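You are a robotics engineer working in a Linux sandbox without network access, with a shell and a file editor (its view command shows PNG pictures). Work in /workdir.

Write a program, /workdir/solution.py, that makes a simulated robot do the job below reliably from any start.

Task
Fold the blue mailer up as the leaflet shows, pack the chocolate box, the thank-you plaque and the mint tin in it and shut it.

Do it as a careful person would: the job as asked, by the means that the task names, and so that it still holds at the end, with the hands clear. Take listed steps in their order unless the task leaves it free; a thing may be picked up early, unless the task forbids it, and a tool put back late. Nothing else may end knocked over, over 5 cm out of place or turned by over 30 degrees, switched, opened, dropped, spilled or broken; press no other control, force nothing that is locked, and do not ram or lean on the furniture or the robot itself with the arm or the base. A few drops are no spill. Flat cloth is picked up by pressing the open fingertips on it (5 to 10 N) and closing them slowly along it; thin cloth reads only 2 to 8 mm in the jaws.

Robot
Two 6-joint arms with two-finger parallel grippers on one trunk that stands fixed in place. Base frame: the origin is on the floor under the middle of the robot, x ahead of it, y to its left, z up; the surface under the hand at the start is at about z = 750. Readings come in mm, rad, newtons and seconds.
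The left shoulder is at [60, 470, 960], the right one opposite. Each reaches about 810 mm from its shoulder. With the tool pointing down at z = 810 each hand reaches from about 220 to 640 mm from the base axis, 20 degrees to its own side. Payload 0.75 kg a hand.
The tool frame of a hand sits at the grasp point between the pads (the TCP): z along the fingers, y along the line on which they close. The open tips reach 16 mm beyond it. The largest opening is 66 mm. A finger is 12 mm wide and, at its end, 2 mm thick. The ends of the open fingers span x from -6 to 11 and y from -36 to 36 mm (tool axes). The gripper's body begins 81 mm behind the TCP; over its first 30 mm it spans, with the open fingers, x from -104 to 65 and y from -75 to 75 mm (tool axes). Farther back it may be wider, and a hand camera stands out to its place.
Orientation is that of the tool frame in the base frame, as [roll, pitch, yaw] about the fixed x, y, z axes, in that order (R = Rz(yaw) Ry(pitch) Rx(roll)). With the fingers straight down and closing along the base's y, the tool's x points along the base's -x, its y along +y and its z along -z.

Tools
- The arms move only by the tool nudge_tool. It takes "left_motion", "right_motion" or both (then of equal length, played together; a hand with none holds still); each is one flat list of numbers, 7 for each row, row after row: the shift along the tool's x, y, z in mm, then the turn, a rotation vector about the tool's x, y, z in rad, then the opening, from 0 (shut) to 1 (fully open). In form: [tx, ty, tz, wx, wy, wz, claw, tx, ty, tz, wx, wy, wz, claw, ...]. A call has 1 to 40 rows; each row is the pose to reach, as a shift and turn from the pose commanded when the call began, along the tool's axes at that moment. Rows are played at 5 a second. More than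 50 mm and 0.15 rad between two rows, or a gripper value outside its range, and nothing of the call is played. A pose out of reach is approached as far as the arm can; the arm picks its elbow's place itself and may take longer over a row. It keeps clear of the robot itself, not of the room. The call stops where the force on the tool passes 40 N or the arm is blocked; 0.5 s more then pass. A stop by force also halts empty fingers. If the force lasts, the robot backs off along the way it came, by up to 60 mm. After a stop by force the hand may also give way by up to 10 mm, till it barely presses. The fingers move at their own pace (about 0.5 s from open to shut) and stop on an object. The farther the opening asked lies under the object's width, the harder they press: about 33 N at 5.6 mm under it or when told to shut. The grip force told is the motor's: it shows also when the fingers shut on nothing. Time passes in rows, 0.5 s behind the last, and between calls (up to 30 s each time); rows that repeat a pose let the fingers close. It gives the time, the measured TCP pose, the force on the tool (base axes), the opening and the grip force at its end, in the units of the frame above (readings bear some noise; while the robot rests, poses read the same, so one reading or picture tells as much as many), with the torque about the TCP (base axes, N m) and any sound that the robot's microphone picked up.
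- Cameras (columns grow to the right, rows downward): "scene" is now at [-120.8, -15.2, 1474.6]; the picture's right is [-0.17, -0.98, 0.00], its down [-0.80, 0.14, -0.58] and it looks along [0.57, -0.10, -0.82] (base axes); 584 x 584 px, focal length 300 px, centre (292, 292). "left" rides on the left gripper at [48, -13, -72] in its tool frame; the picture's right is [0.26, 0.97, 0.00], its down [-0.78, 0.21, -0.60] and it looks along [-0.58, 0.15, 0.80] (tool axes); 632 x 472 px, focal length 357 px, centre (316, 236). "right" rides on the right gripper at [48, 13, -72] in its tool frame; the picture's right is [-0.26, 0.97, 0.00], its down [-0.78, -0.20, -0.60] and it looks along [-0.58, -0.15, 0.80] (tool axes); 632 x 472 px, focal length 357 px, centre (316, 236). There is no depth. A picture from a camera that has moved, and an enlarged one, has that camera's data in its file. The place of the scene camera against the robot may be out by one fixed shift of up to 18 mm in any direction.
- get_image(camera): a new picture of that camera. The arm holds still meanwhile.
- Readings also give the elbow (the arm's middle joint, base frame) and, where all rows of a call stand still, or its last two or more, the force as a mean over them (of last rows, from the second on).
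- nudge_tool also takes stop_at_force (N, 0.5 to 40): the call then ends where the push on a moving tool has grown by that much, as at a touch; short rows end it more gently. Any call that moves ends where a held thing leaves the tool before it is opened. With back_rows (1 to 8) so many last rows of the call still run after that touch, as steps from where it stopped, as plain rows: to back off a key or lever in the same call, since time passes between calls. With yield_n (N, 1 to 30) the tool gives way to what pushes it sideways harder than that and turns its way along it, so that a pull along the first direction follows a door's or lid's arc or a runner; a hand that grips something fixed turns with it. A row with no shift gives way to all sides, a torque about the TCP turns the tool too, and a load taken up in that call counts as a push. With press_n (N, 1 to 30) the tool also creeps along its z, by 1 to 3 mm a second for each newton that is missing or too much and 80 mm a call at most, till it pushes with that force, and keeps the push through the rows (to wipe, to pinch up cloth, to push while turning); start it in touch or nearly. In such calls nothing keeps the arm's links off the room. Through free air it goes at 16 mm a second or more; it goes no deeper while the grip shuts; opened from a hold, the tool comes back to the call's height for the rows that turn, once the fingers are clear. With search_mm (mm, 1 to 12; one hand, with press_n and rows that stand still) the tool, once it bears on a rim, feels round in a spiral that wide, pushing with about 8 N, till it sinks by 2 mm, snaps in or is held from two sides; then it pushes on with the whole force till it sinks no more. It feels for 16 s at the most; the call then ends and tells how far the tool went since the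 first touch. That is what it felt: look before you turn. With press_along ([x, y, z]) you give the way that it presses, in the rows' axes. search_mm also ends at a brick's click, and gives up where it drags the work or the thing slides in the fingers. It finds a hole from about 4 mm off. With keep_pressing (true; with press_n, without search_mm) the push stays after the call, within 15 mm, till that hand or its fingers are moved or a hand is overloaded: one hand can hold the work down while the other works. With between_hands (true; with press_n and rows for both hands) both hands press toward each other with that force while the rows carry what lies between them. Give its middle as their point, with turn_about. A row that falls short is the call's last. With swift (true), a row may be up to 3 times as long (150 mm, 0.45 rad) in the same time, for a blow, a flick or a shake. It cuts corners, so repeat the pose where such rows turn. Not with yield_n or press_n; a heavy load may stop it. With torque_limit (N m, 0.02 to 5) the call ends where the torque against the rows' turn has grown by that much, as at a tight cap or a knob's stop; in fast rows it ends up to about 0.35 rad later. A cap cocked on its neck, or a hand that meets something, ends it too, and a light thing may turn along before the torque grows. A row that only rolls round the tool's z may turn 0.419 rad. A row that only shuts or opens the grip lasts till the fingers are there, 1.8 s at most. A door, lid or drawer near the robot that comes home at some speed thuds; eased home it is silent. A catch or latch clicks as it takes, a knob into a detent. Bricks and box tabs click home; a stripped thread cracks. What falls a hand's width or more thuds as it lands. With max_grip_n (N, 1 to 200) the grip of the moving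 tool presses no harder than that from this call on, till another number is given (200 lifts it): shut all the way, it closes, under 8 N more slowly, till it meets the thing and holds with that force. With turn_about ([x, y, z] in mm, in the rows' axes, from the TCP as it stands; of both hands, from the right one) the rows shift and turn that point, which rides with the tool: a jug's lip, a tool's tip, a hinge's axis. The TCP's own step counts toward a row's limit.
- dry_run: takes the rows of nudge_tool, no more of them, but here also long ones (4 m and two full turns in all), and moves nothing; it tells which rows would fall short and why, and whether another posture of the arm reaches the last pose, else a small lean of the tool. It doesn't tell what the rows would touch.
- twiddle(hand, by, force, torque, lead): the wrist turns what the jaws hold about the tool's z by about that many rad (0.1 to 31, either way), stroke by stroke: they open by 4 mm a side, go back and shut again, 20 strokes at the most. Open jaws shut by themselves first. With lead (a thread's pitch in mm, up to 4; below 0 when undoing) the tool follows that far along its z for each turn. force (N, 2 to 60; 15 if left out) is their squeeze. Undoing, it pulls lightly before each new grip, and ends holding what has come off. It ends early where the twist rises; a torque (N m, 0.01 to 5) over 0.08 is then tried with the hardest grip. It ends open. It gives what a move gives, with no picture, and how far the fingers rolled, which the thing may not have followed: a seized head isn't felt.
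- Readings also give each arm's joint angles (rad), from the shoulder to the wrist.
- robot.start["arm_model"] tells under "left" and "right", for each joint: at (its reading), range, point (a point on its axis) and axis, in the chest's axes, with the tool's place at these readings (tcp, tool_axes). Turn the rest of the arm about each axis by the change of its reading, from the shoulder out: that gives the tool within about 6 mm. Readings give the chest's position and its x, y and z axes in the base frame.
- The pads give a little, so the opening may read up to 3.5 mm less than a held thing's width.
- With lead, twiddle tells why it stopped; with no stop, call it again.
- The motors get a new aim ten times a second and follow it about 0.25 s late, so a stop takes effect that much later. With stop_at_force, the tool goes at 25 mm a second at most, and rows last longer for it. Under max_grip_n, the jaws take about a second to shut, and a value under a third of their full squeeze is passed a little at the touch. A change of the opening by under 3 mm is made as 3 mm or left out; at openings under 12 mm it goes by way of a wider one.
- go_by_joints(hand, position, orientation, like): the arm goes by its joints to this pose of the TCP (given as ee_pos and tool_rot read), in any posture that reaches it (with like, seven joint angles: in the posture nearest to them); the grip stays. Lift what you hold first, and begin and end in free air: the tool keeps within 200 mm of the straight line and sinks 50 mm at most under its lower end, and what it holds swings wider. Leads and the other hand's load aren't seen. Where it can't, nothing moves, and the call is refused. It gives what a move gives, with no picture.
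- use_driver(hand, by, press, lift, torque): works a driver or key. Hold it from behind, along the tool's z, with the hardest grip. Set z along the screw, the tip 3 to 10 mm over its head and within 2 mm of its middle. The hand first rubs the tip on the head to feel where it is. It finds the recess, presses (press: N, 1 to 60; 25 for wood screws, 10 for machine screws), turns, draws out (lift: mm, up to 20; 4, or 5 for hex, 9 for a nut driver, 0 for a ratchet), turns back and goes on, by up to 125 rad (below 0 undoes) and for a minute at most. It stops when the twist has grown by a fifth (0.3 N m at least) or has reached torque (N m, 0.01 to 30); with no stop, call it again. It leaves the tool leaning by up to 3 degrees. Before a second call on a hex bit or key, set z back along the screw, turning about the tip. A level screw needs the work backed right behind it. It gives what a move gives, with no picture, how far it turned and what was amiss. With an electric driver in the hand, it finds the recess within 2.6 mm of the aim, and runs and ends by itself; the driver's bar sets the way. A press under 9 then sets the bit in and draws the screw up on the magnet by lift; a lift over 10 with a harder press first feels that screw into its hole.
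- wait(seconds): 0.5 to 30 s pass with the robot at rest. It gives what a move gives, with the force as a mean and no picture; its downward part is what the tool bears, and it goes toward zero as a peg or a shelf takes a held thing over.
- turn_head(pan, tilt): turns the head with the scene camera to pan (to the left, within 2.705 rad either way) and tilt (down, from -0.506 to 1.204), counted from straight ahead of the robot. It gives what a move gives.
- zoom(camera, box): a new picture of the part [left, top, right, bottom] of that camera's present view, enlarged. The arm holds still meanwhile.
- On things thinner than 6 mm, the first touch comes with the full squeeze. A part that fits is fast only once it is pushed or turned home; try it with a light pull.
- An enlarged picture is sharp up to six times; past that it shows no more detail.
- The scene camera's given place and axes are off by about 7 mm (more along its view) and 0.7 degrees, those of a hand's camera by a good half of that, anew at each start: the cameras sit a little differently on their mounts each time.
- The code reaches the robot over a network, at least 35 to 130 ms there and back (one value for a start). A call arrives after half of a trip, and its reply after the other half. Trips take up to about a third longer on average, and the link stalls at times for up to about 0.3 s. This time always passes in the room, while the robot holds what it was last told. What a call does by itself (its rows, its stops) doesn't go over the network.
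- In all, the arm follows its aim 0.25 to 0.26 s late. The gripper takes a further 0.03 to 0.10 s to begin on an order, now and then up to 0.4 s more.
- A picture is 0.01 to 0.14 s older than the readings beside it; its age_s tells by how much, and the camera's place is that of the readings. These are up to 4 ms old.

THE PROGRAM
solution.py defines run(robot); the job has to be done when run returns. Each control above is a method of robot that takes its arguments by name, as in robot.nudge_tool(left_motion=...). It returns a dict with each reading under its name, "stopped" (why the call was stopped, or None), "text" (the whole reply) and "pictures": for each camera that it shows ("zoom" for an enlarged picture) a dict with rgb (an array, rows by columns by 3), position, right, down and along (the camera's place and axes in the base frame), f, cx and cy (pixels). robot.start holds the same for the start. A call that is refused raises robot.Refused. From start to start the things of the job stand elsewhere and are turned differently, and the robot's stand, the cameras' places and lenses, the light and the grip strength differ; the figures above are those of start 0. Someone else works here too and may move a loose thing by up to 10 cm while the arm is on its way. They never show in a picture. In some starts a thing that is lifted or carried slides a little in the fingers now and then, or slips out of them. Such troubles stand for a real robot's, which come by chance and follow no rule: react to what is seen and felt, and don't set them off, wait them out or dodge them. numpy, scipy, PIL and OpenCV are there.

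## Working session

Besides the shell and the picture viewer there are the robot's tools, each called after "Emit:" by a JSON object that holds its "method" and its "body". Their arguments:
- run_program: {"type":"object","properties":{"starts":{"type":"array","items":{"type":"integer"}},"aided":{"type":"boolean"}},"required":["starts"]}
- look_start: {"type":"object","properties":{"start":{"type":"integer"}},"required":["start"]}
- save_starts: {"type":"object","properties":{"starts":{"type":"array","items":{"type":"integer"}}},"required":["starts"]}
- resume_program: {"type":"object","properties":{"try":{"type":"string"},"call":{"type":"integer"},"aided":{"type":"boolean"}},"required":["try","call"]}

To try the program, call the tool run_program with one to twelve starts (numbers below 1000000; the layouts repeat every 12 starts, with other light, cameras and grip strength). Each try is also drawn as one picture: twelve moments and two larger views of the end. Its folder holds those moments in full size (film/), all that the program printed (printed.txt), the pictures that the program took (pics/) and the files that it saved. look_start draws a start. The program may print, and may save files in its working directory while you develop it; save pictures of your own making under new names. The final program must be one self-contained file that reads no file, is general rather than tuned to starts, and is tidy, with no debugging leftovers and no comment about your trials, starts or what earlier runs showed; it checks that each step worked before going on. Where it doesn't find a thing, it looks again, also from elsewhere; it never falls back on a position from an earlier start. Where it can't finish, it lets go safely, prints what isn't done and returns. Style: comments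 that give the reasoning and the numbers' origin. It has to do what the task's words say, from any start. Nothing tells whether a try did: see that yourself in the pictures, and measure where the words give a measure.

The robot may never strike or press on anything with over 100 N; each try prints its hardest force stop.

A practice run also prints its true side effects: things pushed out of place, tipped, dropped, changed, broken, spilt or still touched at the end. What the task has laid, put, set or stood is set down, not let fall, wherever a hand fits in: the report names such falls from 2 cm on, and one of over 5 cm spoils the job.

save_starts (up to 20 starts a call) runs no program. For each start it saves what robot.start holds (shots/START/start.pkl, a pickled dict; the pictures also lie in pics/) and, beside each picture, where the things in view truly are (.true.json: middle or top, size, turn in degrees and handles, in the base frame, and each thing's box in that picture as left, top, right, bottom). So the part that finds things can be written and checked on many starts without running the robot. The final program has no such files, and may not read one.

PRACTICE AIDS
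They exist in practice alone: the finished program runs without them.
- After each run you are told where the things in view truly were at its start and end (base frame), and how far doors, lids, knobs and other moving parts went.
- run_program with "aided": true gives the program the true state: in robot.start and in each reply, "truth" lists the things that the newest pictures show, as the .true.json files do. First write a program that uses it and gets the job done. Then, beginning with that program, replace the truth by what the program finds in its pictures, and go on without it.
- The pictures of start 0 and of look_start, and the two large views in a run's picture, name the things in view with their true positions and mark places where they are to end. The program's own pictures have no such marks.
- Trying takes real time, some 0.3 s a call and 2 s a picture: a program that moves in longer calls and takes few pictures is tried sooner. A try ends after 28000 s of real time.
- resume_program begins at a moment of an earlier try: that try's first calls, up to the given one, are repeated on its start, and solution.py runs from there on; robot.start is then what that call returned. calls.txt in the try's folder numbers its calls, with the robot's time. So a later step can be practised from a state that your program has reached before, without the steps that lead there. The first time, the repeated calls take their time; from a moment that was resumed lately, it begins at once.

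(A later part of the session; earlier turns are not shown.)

View /tmp/m.png

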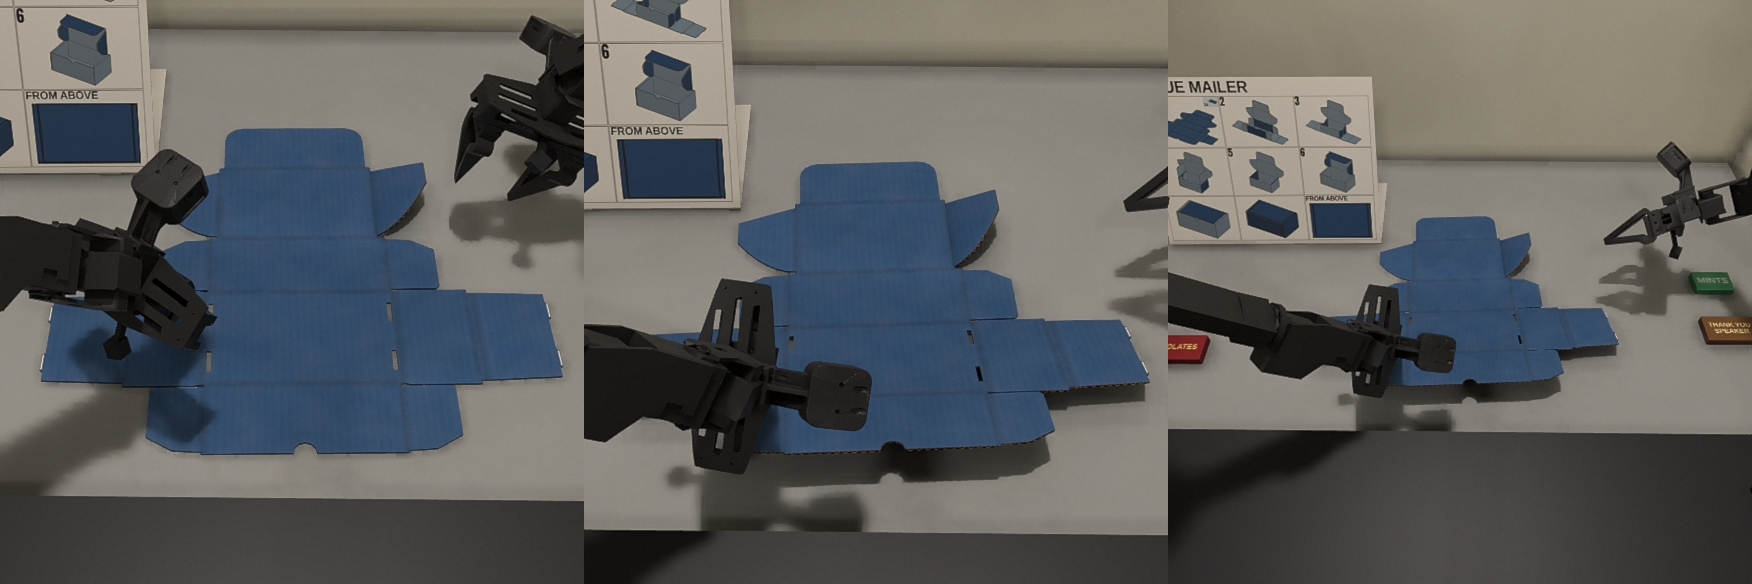

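```bash
cd /workdir && cat dev/src/p4.py
```

```text
# ---------------------------------------------------------------------------------- looking

HEAD_TILT = 0.93     # rad; takes in the whole table


def apart(first, second):
    """The distance and the turn between two poses on the table."""
    return np.hypot(first[0] - second[0], first[1] - second[1]), abs(wrap(first[2] - second[2]))


class Lookout:
    """Takes the pictures and keeps what they tell of the mailer."""

    def __init__(self, rig):
        self.rig, self.pan, self.whole = rig, None, None
        self.pose, self.angles = np.array([330.0, 0, 0]), dict.fromkeys(PANELS, 0.0)

    def face(self, pan):
        if pan != self.pan:
            self.rig.call('turn_head', pan=pan, tilt=HEAD_TILT)
            self.pan, self.whole = pan, self.picture('scene')

    def picture(self, camera, box=None):
        if box is None:
            view = View(self.rig.call('get_image', camera=camera)['pictures'][camera])
        else:
            view = View(self.rig.call('zoom', camera=camera, box=box)['pictures']['zoom'])
        arms = {arm.hand: arm for arm in self.rig.arms}
        if camera == 'scene':
            view.eye, view.axes = self.rig.calibration.camera(camera, view)
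        elif camera in self.rig.calibration.mounts:
            view.eye, view.axes = self.rig.calibration.camera(camera, view, arms.pop(camera).joints())
        else:
            return view
        for arm in arms.values():
            view.cover(arm.balls())
        return view

    def close_up(self, points, margin):
        """An enlarged scene picture of the points and margin mm round them."""
        pixels, full = self.whole.project(points), len(self.whole.blue)
        size = min(np.ptp(pixels, axis=0).max() + 2 * margin * self.whole.pixels_per_mm(points.mean(0)), full)
        corner = np.clip((pixels.min(0) + pixels.max(0) - size) / 2, 0, full - size)
        return self.picture('scene', np.r_[corner, corner + size].tolist())

    def survey(self, *outcomes):
        """Measures the mailer and makes its frame the rig's; gives the picture.

        Each outcome names folds that may have changed and the angles that they would have then.
        """
        guesses = [{**self.angles, **outcome} for outcome in (*outcomes, {})]
        changed = {name for outcome in outcomes for name in outcome if 'top' not in name}
        loose = {'lid': (-75, 95)} if self.angles['back wall'] > 45 else {}
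        changed.update(loose)

        def doubts(guess, puzzled):
            """An inner wall may be hidden, so it stays near its guess. If nothing fits, the lid's parts may be anywhere."""
            ends = {name: [g[name] for g in ([guess] if 'inner' in name else guesses)] for name in changed}
            ranges = {name: (min(angles) - 15, min(max(angles) + 20, 103)) for name, angles in ends.items()}
            if puzzled and loose:
                ranges.update(dict.fromkeys(carried('lid'), (-21, 103)), **loose)
            return {name: ranges[name] for name in PANELS if name in ranges}

        puzzled = False
        for pan, margin in ((0, 35), (0, 35), (0, 250), (0, 35), (0.3, 400), (0, 35), (-0.3, 400), (0, 35)):
            self.face(pan)
            corners = np.concatenate([PANELS[name].outline @ rot.T[:2] + origin for guess in guesses
                                      for name, (rot, origin) in panel_frames(self.pose, guess).items()])
            sighting = Sighting(self.close_up(corners, margin), self.pose)
            _, pose, angles = max((sighting.measure(self.pose, guess, doubts(guess, puzzled), 125 + margin)
                                   for guess in guesses), key=lambda measured: measured[0])
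            if min(sighting.agreement(pose, angles, 2.5 if self.rig.calibration.values.any() else 10)) > 0.65:
                framed, self.pose = margin < 100 and apart(pose, self.pose)[0] < 35, pose
                if framed:
                    self.angles, self.rig.frame = angles, placed(pose)
                    return sighting.view
            else:
                puzzled = True
        raise Trouble('the mailer cannot be made out')

    def measure_lid(self, arm):
        """The angles of the lid and its tuck flap, from a hand that looks along their creases."""
        sighting = Sighting(self.picture(arm.hand), self.pose)
        flaps = (50, 65, 90) if self.angles['tuck flap'] > 30 else (0, 20)
        angles = max(({**self.angles, 'lid': lid, 'tuck flap': flap} for lid in range(90, -76, -3) for flap in flaps),
                     key=partial(sighting.score, self.pose))
        for name, doubt in (('tuck flap', 15), ('lid', 3), ('tuck flap', 3)):
            angles[name] = sighting.scan(self.pose, angles, name, angles[name] - doubt, angles[name] + doubt)
        self.angles = angles

    def outlines(self, name, near=None):
        """Looks for a thing, close up with the head turned three ways and then from each hand."""
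        for pan in (0, 0.3, -0.3):
            self.face(pan)
            grey = table_colour(self.whole)
            if near is None:
                view = self.close_up(grid([230, 650], [-560, 560], [TABLE]), 0)
                outline = thing_outline(view, name, grey)
                if outline is None:
                    continue
                near = view.on_level(outline.mean(0, keepdims=True), TABLE + 15)[0]
            view, near = self.close_up(placed(near)[1][None], 170), None
            yield view, thing_outline(view, name, grey)
        for view in map(self.picture, HANDS):
            yield view, thing_outline(view, name, table_colour(view))

    def find(self, name, near=None):
        """The pose of a thing that lies flat on the table."""
        for view, outline in self.outlines(name, near):
            if outline is not None:
                pose, misfit = fit_thing(view, name, outline)
                if misfit < 4:
                    return pose
        raise Trouble(f'the {name} is not to be seen lying flat on the table')

    def in_mailer(self, name):
        rot, origin = placed(self.pose)
        for view, outline in self.outlines(name, self.pose):
            if outline is not None:
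                u, v, _ = (view.on_level(outline.mean(0, keepdims=True), TABLE + 40)[0] - origin) @ rot
                return abs(u) < HALF_DEPTH + 10 and abs(v) < HALF_WIDTH
        return False


# ---------------------------------------------------------------------------------- the job

HOME = (393, -20, 0)     # here both arms reach every fold, and the front wall is clear of the deck
MIDDLE = (378, 0, 0)     # here both arms reach the middle of the finished box from above
WORLD = (0, 0, 0)
GRASP = tool(0, 0, 180)  # the hand on a thing, in the thing's frame
TRIES = 4
FULL_GRIP = 200
HOLD_OFF = 62            # with the holding hand this far off the middle, an inner wall swings past its camera

# Hand camera poses for the calibration: the TCP's x, y to the hand's own side and height over the
# table; the tool's azimuth, tilt and roll. They turn every joint widely and all look at the blank.
VIEWPOINTS = ((460, 220, 110, 120, 60, -120), (490, 200, 120, 80, 60, -90), (320, 170, 190, 30, 50, -120),
              (310, 30, 180, 30, 50, 150), (440, 130, 100, 100, 20, -60), (490, 80, 140, 100, 0, -90),
              (340, 0, 170, 40, 0, 30), (390, 230, 150, 140, 60, 90), (380, 200, 110, 120, 60, 120),
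              (350, 200, 100, 70, 40, 30))

Step = namedtuple('Step', 'name done do check', defaults=[None])


def arc(hinge, outward, angle, radius, push=0, lift=0, under=MID, **rest):
    """A goal on the underside of a panel that is turned up by angle from outward, radius from its crease.

    push is the force toward the crease, lift the one that turns the panel on.
    """
    cos, sin = np.cos(np.radians(angle)), np.sin(np.radians(angle))
    along, normal = cos * np.array(outward) + sin * UP, cos * UP - sin * np.array(outward)
    return Goal(np.r_[hinge, MID] + radius * along - under * normal, force=lift * normal - push * along, **rest)


def crease_force(angle, radius):
    """What it takes to fold a 190 mm crease: 0.26 N m a radian at first, under half of that once it yields."""
    return 260 * np.radians(min(angle, 0.45 * angle + 6)) / radius


class Job:
    def __init__(self, robot):
        self.rig = Rig(robot)
        self.left, self.right = self.rig.arms
        self.lookout = Lookout(self.rig)
        self.holder = None       # the arm that holds the mailer down
        self.calibrated, self.places, self.clicked, self.packed = False, {}, [], []

    # -- the order of work

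    def steps(self):
        """The leaflet's steps. Creased card springs back by about 70 degrees, so each fold is bent far over."""
        left, right = self.left, self.right

        def past(name, angle):
            return lambda: self.lookout.angles[name] > angle

        def look(*outcomes):
            return partial(self.lookout.survey, *outcomes)

        def ears(arm):
            return [Step(f'fold in the {name}', past(name, 70), partial(self.fold_ear, arm, end), look({name: 97}))
                    for end, name in ((-1, f'{arm.hand} front ear'), (1, f'{arm.hand} back ear'))]

        def side(arm):
            outer, top, inner = (f'{arm.hand} {part}' for part in ('outer wall', 'wall top', 'inner wall'))
            lifted, sprung, unrolled, rolled = ({outer: a, top: b, inner: c} for a, b, c in
                                                ((0, 5, 20), (45, 48, 20), (50, 46, 65), (90, 90, 90)))
            return [Step(f'raise the {arm.hand} side', past(outer, 22), partial(self.raise_side, arm), look(sprung, lifted)),
                    Step(f'roll in the {arm.hand} side', lambda: past(outer, 80)() and arm in self.clicked,
                         partial(self.roll_side, arm, rolled, sprung, unrolled), look(rolled, sprung, unrolled))]

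        def wing(arm):
            name = f'{arm.hand} wing'
            return Step(f'fold in the {name}', past(name, 82), partial(self.fold_wing, arm),
                        partial(self.inspect_lid, {name: 97}) if arm is right else look({name: 97}))

        # Bent far over, a wall presses its ears back against the flat side walls.
        return [
            Step('calibrate', lambda: self.calibrated, self.calibrate),
            Step('find the things', lambda: self.places, self.find_things),
            *[Step(f'move the {name} out of the way', partial(self.out_of_the_way, name), partial(self.clear, name),
                   self.find_things) for name in THINGS],
            Step('lift the right wing', lambda: past('right wing', 9)() or past('back wall', 20)(),
                 self.lift_wing, look({'right wing': 18})),
            Step('stand up the back wall', past('back wall', 75), self.fold_back_wall,
                 look({'back wall': 89, 'lid': -46, 'left back ear': -45, 'right back ear': -45})),
            Step('stand up the front wall', past('front wall', 75), self.fold_front_wall,
                 look({'front wall': 90, 'left front ear': -29, 'right front ear': -29})),
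            *ears(left), *ears(right), *side(right), *side(left),
            Step('fold in the tuck flap', past('tuck flap', 45), self.fold_tuck, look({'tuck flap': 61})),
            wing(left), wing(right),
            Step('open the lid wide', lambda: self.lid_opening() > 127, self.open_lid, self.inspect_lid),
            *[Step(f'pack the {name}', partial(self.packed.count, name), partial(self.pack, name),
                   partial(self.check_packed, name)) for name in THINGS],
            Step('lower the lid', lambda: self.lid_opening() < 102, self.lower_lid, partial(self.inspect_lid, {'lid': 5})),
            Step('shut the lid', lambda: self.lid_opening() < 7, self.shut_lid,
                 partial(self.inspect_lid, {'lid': 91, 'tuck flap': 88}, {'lid': 45, 'tuck flap': 55}))]

    def run(self):
        """Works through the steps; gives the names of those that are not done."""
        steps = self.steps()
        while steps and self.insist(steps[0]):
            steps.pop(0)
        for tidy in (self.let_go, *(partial(self.park, arm) for arm in self.rig.arms)):
            self.attempt('clear the hands', tidy)
        return [step.name for step in steps]

    def insist(self, step):
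        for _ in range(TRIES):
            if step.done():
                break
            self.attempt(step.name, step.do)
            if step.check:
                self.attempt(step.name, step.check)
        return step.done()

    def attempt(self, name, action):
        try:
            action()
        except Trouble as trouble:
            print(f'{name}: {trouble}')
            for arm in sorted(self.rig.arms, key=lambda arm: arm is self.holder):
                with suppress(Trouble):
                    arm.back_off()
            self.holder = None
        for arm in self.rig.arms:
            if arm is not self.holder:
                arm.free()

    def lid_opening(self):
        return 180 - self.lookout.angles['back wall'] - self.lookout.angles['lid']

    # -- postures

    def park(self, arm):
        """Lifts a hand to where it hides nothing from the scene camera."""
        frame, self.rig.frame, arm.finger = self.rig.frame, placed(WORLD), 0
        try:
            tip, spot = arm.aim()[0], [300, 430 * arm.side, 235]
            if tip[2] < 130:
                arm.go(Goal([*tip[:2], 130]))
            if np.linalg.norm(tip - spot) > 5:
                arm.swing(spot, DOWN, JAWS)
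        finally:
            self.rig.frame = frame

    def park_both(self):
        self.let_go()
        for arm in self.rig.arms:
            self.park(arm)

    def aside(self, arm, rot, opening, flip=False):
        """Takes up a new posture beside the mailer, where the hand has room to turn."""
        spot, arm.finger = [-20, 200 * arm.side, 130], 0
        if arm.aim()[0][2] < 200:
            arm.go(Goal(spot))
        arm.swing(spot, rot, opening, flip)

    def hold_down(self, arm, v, crosswise=False):
        """Pins the base to the table with two spread fingers, and measures the mailer as it then lies.

        Crosswise the gripper's body stays clear of the lid's flaps; else it leaves the side walls free.
        """
        rot, u = (tool(0, 0, 180), -15) if crosswise else (tool(-90 * arm.side, 0, 180), 0)
        if self.holder is arm and turn_between(arm.aim()[1], rot) < 0.3:
            if abs(arm.aim()[0][1] - v) < 6:
                return
            arm.go(Goal(arm.aim()[0] + 15 * UP, rows=3))
        else:
            self.bring_home()
            self.aside(arm, rot, 20)
            arm.go(Goal([-25, v, 105]))
            self.look_again()
            arm.go(Goal([u - 8, v, 60], rot))     # narrow, and clear of the lid
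        self.holder = arm
        self.press_down(arm, (u, v), 18, rot, 56)
        self.lookout.survey()

    def look_again(self):
        """Makes sure that the mailer was not moved while the hands were on their way."""
< truncated lines 304-542 >
... [12, 0]))
               @ tool(-90 * s, tilt, -90 * s))
        return Goal([0, s * v, z], rot, opening, rows, [0, -s * force[0], -force[1]])

    def raise_side(self, arm):
        """Pries up the inner wall, stands the whole side up from below, and bends it flat over the ears."""
        s, outward, at = arm.side, (0, arm.side, 0), partial(self.over_side, arm)

        def rot(tilt):
            return tool(-90 * s, tilt, -90 * s)

        self.hold_down(self.other(arm), -s * HOLD_OFF)
        self.aside(arm, rot(20), JAWS)
        arm.finger = s
        arm.swing([0, s * 260, 60], rot(20), JAWS)
        if self.lookout.angles[f'{arm.hand} inner wall'] < 15:
            self.pry(arm, (0, s * 176.7), outward, INNER_EDGE - 176.7, lambda angle: None, 50, 0.1)
            arm.go(arc((0, s * 176.7), outward, 46, 92, rows=2))
        arm.go(Goal([0, s * 330, 60], rot(30)))
        arm.finger = -s
        arm.go(Goal([0, s * 266, 30], rot(44), 0, 4), Goal([0, s * 264, 7], rows=2))
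        arm.learn(0.5)
        arm.go(Goal([0, s * 240, 6], rows=3), *[
            arc((0, s * HALF_WIDTH), outward, angle, np.interp(angle, [2, 12, 24, 40, 60, 90], [141, 136, 126, 112, 101, 98]),
                lift=0.8, rot=rot(np.interp(angle, [2, 12, 24, 90], [44, 58, 66, 62])), rows=2 if angle < 30 else 1)
            for angle in (6, 12, 18, 24, 32, 40, 50, 60, 70, 80, 88, 93)])
        arm.go(at(78, 101, 72, 0, (2, 0.5), 2), at(60, 97, 78, 0, (2, 1.5), 3), at(58, 88, 76, 0, (3, 12), 4))
        arm.bear(at(58, 81, 68, 0, (2, 13), 3), at(58, 80, 66, 0, (2, 15), 2), at(58, 78, 64, 0, (1, 15), 2))
        self.rig.wait(5)
        arm.go(at(62, 90, 66, 0, (0, 1), 3), at(110, 102, 62, rows=4), at(170, 102, 55, rows=3), at(215, 102, 52, rows=3))

    def roll_side(self, arm, *outcomes):
        """Rolls the inner wall down between the fingers, over the ears. A push on the top squares the roll."""
        at, outer = partial(self.over_side, arm), f'{arm.hand} outer wall'
        self.hold_down(self.other(arm), -arm.side * HOLD_OFF)
        if turn_between(arm.aim()[1], at(215, 102, 52).rot) > 0.3:
            self.aside(arm, at(215, 102, 52).rot, 0)
        arm.finger, self.rig.heard = -arm.side, ''
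        if self.lookout.angles[outer] < 80:
            arm.go(at(215, 102, 52), at(165, 100, 52, 53), at(100, 98, 52, 53, (1, 0), 4), at(66, 96, 50, None, (2, 1), 3),
                   at(52, 80, 30, None, (2, 2.5), 4), at(50, 62, 17, None, (1.5, 2.5), 3),
                   at(56, 44, 8, None, (1.5, 2.5), 3), at(70, 29, 3, None, (1, 2), 3), at(69, 16, 0, 32, (0, 1), 3))
        else:     # rolled already, but the tabs stand beside their slots
            arm.go(at(130, 110, 0, 40), at(72, 100, 0, 40), at(72, 25, 0, 40))
        self.pinch_side(arm)
        self.lookout.survey(*outcomes)
        if self.lookout.angles[outer] > 80:
            arm.go(at(170, 110, 60), at(60, 105, 68), at(60, 92, 68))
            arm.bear(*[at(60, 81, 68, 0, (0, down), 4) for down in (8, 12, 16)])
            arm.go(at(60, 100, 68, rows=3), at(170, 110, 60), at(215, 110, 52))
            if 'click' in self.rig.heard:
                self.clicked.append(arm)

    def pinch_side(self, arm):
        """Works the tabs into the slots. A hard pinch jams them on the base; under a light one they slide along."""
        at = partial(self.over_side, arm)
        arm.finger = arm.side
        arm.go(at(100, 22, 0, 18, (0, -2), 4))
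        for _ in range(3):
            arm.go(at(100, 26, 0, 0, (0, -2), 5), at(100, 26, 0, 0, (0, -2), 3), max_grip_n=6)
            arm.go(at(100, 17, 0, 0, (0, 3), 5), at(100, 17, 0, 0, (0, 3), 5))
            if 'click' in self.rig.heard:
                break
        arm.finger = 0
        tip = arm.aim()[0]
        arm.go(Goal(tip, opening=33, rows=3), Goal(tip + 85 * UP), max_grip_n=FULL_GRIP)
        arm.finger = -arm.side
        arm.go(at(170, 110, 40), at(215, 110, 52))

    def view_lid(self, arm):
        """The scene camera sees the lid's angle poorly, and half open like shut, so a hand looks from the side.

        Gives the lid's axes and the middle of its crease, in the mailer's frame.
        """
        lookout = self.lookout
        self.aside(arm, tool(-90 * arm.side, 67), JAWS, flip=True)
        arm.go(Goal([30, 225 * arm.side, 115], tool(-90 * arm.side, 50)))
        lookout.measure_lid(arm)
        rot, origin = panel_frames(WORLD, lookout.angles)['lid']
        return rot, origin + rot @ [LID_CREASE, 0, 0] - TABLE * UP

    def lead_tuck(self, jaws, bent, rest, push=0):
        """Pinches the tuck flap from the side, bends it and the lid, holds them, and lets them back to rest.

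        bent and rest are the lid's opening (None leaves it) and the flap's angle; push is a force toward the crease.
        """
        arm, crease = self.left, self.view_lid(self.left)[1]
        start = self.lid_opening(), max(0, self.lookout.angles['tuck flap'])
        bent, rest = ((opening or start[0], flap) for opening, flap in (bent, rest))

        def at(state, v, opening, rows=None, force=0):
            lid = ry(state[0] - 180)
            tip = crease + lid @ ([TUCK_CREASE - LID_CREASE, v, 0] + ry(-state[1]) @ [40, 0, 0])
            return Goal(tip, lid @ ry(-state[1]) @ tool(-90, 90, -90), opening, rows, -force * lid[:, 0])

        arm.swing(*at(start, 200, jaws)[:3], flip=True)
        arm.go(at(start, 110, jaws))
        arm.learn(0.5)
        arm.go(at(start, 66, jaws), at(start, 66, 0, 5), max_grip_n=FULL_GRIP)
        arm.go(*[at(state, 66, 0, 3, force) for *state, force in np.linspace((*start, 0), (*bent, push), 8)[1:]])
        self.rig.wait(4)
        arm.go(*[at(state, 66, 0, 3, force) for *state, force in np.linspace((*bent, push), (*rest, 0), 4)[1:]],
               at(rest, 66, 33, 3), at(rest, 190, 33))

    def fold_tuck(self):
        self.hold_down(self.right, -HOLD_OFF)
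        self.lead_tuck(JAWS, (None, 112), (None, 64))     # the crease's limit is 114

    def fold_wing(self, arm):
        """Like an ear, with the lid for the wall. The finger pushes far out on the wing, or the lid would give instead."""
        s = arm.side
        self.hold_down(self.other(arm), -s * 10, crosswise=True)
        lid, crease = self.view_lid(arm)

        def at(inside, v, opening, rows=None, force=(0, 0)):
            return Goal(crease + lid @ [58, s * v, inside], lid @ tool(-90 * s, 90, -90 * s), opening, rows,
                        lid @ [0, -s * force[1], force[0]])

        arm.finger = -s
        arm.swing(*at(-30, 205, 0)[:3], flip=True)
        arm.go(at(-30, 175, 0))
        arm.learn(0.5)
        arm.go(at(-26, 140, 0), at(0, 140, 0, 3, (1, 0)), *[at(inside, v, opening, 2, force) for inside, v, opening, force in (
            (16, 140, 0, (1, 0)), (30, 135, 10, (1, 0.5)), (44, 123, 30, (1, 1)), (49, 107, 56, (0.5, 1.5)),
            (42, 90, 64, (0, 2.3)), (33, 74, 56, (0, 2.5)), (22, 62, 40, (0, 2)), (14, 58, 26, (0, 1)))])
        arm.go(at(4, 58, 4.6, 3), max_grip_n=FULL_GRIP)
        self.rig.wait(3)
        arm.go(at(30, 58, 53, 3), at(50, 70, JAWS, 2), at(56, 90, JAWS, 2), at(56, 190, JAWS), at(56, 230, JAWS))

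    def open_lid(self):
        """Bends the lid back till its flaps are out of the way of the hand that packs."""
        self.hold_down(self.right, -10, crosswise=True)
        self.lead_tuck(40, (178, 64), (140, 64))

    # -- the things

    def pick_up(self, name, pose):
        """Grips a thing by its long sides and lifts it a little. Gives the arm and the fingertips' height on it."""
        arm = self.left if pose[1] > 0 else self.right
        arm.finger = 0
        for _ in range(TRIES):     # it may be moved while the hand is on its way
            # Of the two ways round, this one keeps the last joint off its limit, here and on to the box.
            easiest = np.degrees(np.arctan2(*(pose[:2] - shoulder(arm.hand)[:2])[::-1])) - 105 * arm.side
            pose = np.array([*pose[:2], easiest + wrap(pose[2] - easiest, 180)])
            self.rig.frame = placed(pose)
            arm.swing([0, 0, 130], GRASP, JAWS)
            arm.go(Goal([0, 0, 80]))
            aimed, pose = pose, self.lookout.find(name, pose)
            pose[2] = aimed[2] + wrap(pose[2] - aimed[2], 180)
            if max(apart(pose, aimed)) < 10:
                break
        self.rig.frame = placed(pose)
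        arm.go(Goal([0, 0, 28], GRASP))
        arm.learn()
        arm.go(Goal([0, 0, 8], rows=3))
        if arm.miss()[2] > 4:
            raise Trouble(f'a finger has landed on the {name}')
        arm.go(Goal([0, 0, 4], rows=1), Goal([0, 0, 4], opening=0, rows=6), max_grip_n=25)
        if not -5 < arm.width() - THINGS[name][1] < 4:
            raise Trouble(f'the {name} is not in the fingers')
        arm.laden, height = True, 4 + arm.miss()[2]
        arm.go(Goal([0, 0, 30], rows=3))
        return arm, height

    @staticmethod
    def set_down(arm, name, spot):
        """Lowers the fingertips to the spot and opens them just enough."""
        arm.go(Goal(spot + 14 * UP))
        arm.learn()
        arm.go(Goal(spot, rows=3, force=-2 * UP))
        arm.laden, arm.way_back = False, []
        arm.go(Goal(spot + UP, opening=THINGS[name][1] + 7, rows=3), Goal([*spot[:2], 100]), max_grip_n=FULL_GRIP)

    def clear(self, name):
        """Moves a thing to the table's side."""
        if not self.places:
            self.find_things()
        arm, height = self.pick_up(name, self.places.pop(name))
        y = 475 * arm.side
        x = min(range(300, 521, 10), key=lambda x: abs(x - self.rig.frame[1][0]) + 20 * sum(
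            max(0, 115 - np.hypot(x - other[0], y - other[1])) for other in self.places.values()))
        self.rig.frame = placed((x, y, -90 * arm.side))
        arm.go(Goal([0, 0, 30], GRASP))
        self.set_down(arm, name, height * UP)

    def find_things(self):
        self.places = {}
        self.park_both()
        self.places = {name: self.lookout.find(name) for name in THINGS}

    def out_of_the_way(self, name):
        """Folding sweeps the hands low over 390 mm to either side of the mailer."""
        return name in self.places and abs(self.places[name][1] - HOME[1]) > 390 + THINGS[name][0] / 2

    def pack(self, name):
        """Stacks a thing in the middle of the box, where neither the tuck flap nor the wings come."""
        self.bring_home(MIDDLE)
        self.park_both()
        arm, height = self.pick_up(name, self.lookout.find(name))
        s, floor = arm.side, CARD + sum(THINGS[other][2] for other in self.packed)
        # It travels low as far as it can, so that a slip is no fall.
        self.rig.frame = placed(self.lookout.pose)
        arm.go(Goal([-25, s * 200, 30], rz(-90 * s) @ GRASP))
        self.lookout.survey()
        arm.go(Goal([-25, s * 185, 30], rz(-90 * s) @ GRASP), Goal([-25, s * 180, 103]), Goal([-25, s * 20, 103]), Goal([2, 0, 96]))
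        self.set_down(arm, name, np.array([2, 0, floor + height]))
        arm.go(Goal([-25, s * 20, 105], opening=33), Goal([-25, s * 200, 110]))

    def check_packed(self, name):
        self.park_both()
        self.lookout.survey()
        if self.lookout.in_mailer(name):
            self.packed.append(name)

    # -- shutting

    def lower_lid(self):
        """Bends the lid forward so that it rests about upright.

        A push would tip the light box over, but the bent flap turns the lid with hardly any force.
        """
        self.bring_home(MIDDLE)
        self.lead_tuck(40, (46, 94), (84, 64), 2.5)

    @staticmethod
    def astride(u, z, lean, opening, push=0, down=0, tilt=25, rows=6):
        """A goal for the right hand over the lid; lean raises its front finger."""
        return Goal([u, 30, z], ry(lean) @ tool(90, tilt), opening, rows, (push, 0, -down))

    def reach_over(self, goal, finger):
        """Brings a finger of the right hand in from the side."""
        arm = self.right
        self.aside(arm, goal.rot, goal.opening)
        arm.finger = finger
        arm.swing([goal.tip[0], -170, goal.tip[2]], goal.rot, goal.opening)
        arm.go(goal)
        arm.learn(0.7)

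    def shut_lid(self):
        """Tucks the lid in, and holds it down till its creases have set."""
        arm, ajar = self.right, self.lid_opening() < 20
        if ajar:
            self.reach_over(self.astride(-10, 135, 8, 62, rows=None), -1)
        else:
            self.bring_home(MIDDLE)
            self.tuck_lid()
        arm.go(self.astride(-18, 80, 8, 62, 0, 7))
        self.rig.wait(10)
        # Straight up first, so that a lid which springs open does not take the box along.
        tip = arm.aim()[0]
        arm.go(Goal([*tip[:2], 110], rows=4), Goal([*tip[:2], 210]), Goal([0, -200, 190]))

    def tuck_lid(self):
        """The rear finger brings the lid down while the front one curls the tuck flap in behind the front wall.

        That would push the box away, so the left hand stands behind it.
        """
        left, right, astride = self.left, self.right, self.astride

        def backstop(u, v, force=0, rows=None, z=40):
            return Goal([u, v, z], tool(max(-114, -111 - self.lookout.pose[2]), 67), 0, rows, (-force, 0, 0))

        if left.q[4] > 0:
            self.aside(left, tool(-90, 67), 0, flip=True)
        left.finger = 0
        left.swing(*backstop(80, 170, z=60)[:3], flip=True)
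        self.reach_over(astride(68, 226, 0, 10, tilt=45, rows=None), 1)
        right.go(astride(18, 203, -4, 33, 0, 0.6, 40), astride(-22, 180, 4, 59, -0.3, 1, 30))
        left.go(backstop(80, 130), backstop(72, 24))
        left.learn()
        left.go(backstop(60, 24, 0, 3))
        # The flap's edge clears the front wall only if it is bent by over 108 degrees while the lid is still
        # 36 degrees open. This way was fitted to a spring model of both creases, to do that in spite of 7 mm of error.
        way = ((-58, 152, 5, 61, -0.6, 1.8), (-45, 128, -5, 63, 2, 2.4), (-31, 117, -20, 51, 4.4, 3.7),
               (-37, 99, -22, 39, 3.5, 5.9), (-48, 97, -8, 40, 1.7, 4.9))
        self.rig.move({right: [astride(*place) for place in way],
                       left: [backstop(60, 24, force, 6) for force in (0, 0.7, 3.4, 3.1, 0.9)]}, max_grip_n=15)
        right.finger = -1     # the front finger lets the flap go, or the lid's corner would wedge in the jaws
        self.rig.move({right: [astride(-5, 97, 2, 58, 0, 3, rows=4), astride(-12, 82, 8, 62, 0, 5, rows=4)],
                       left: [backstop(60, 24, 0, 3)]}, max_grip_n=FULL_GRIP)
        left.go(backstop(73, 40), backstop(85, 170), backstop(85, 190, z=110))
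        left.free()

    def inspect_lid(self, *outcomes):
        self.rig.wait(4)     # a lid that will not stay has moved by now
        self.lookout.survey(*outcomes)
        self.view_lid(self.right if self.holder is self.left else self.left)


def run(robot):
    undone = Job(robot).run()
    print(f'Not done: {", ".join(undone)}.' if undone else 'The mailer is folded, packed and shut.')
```

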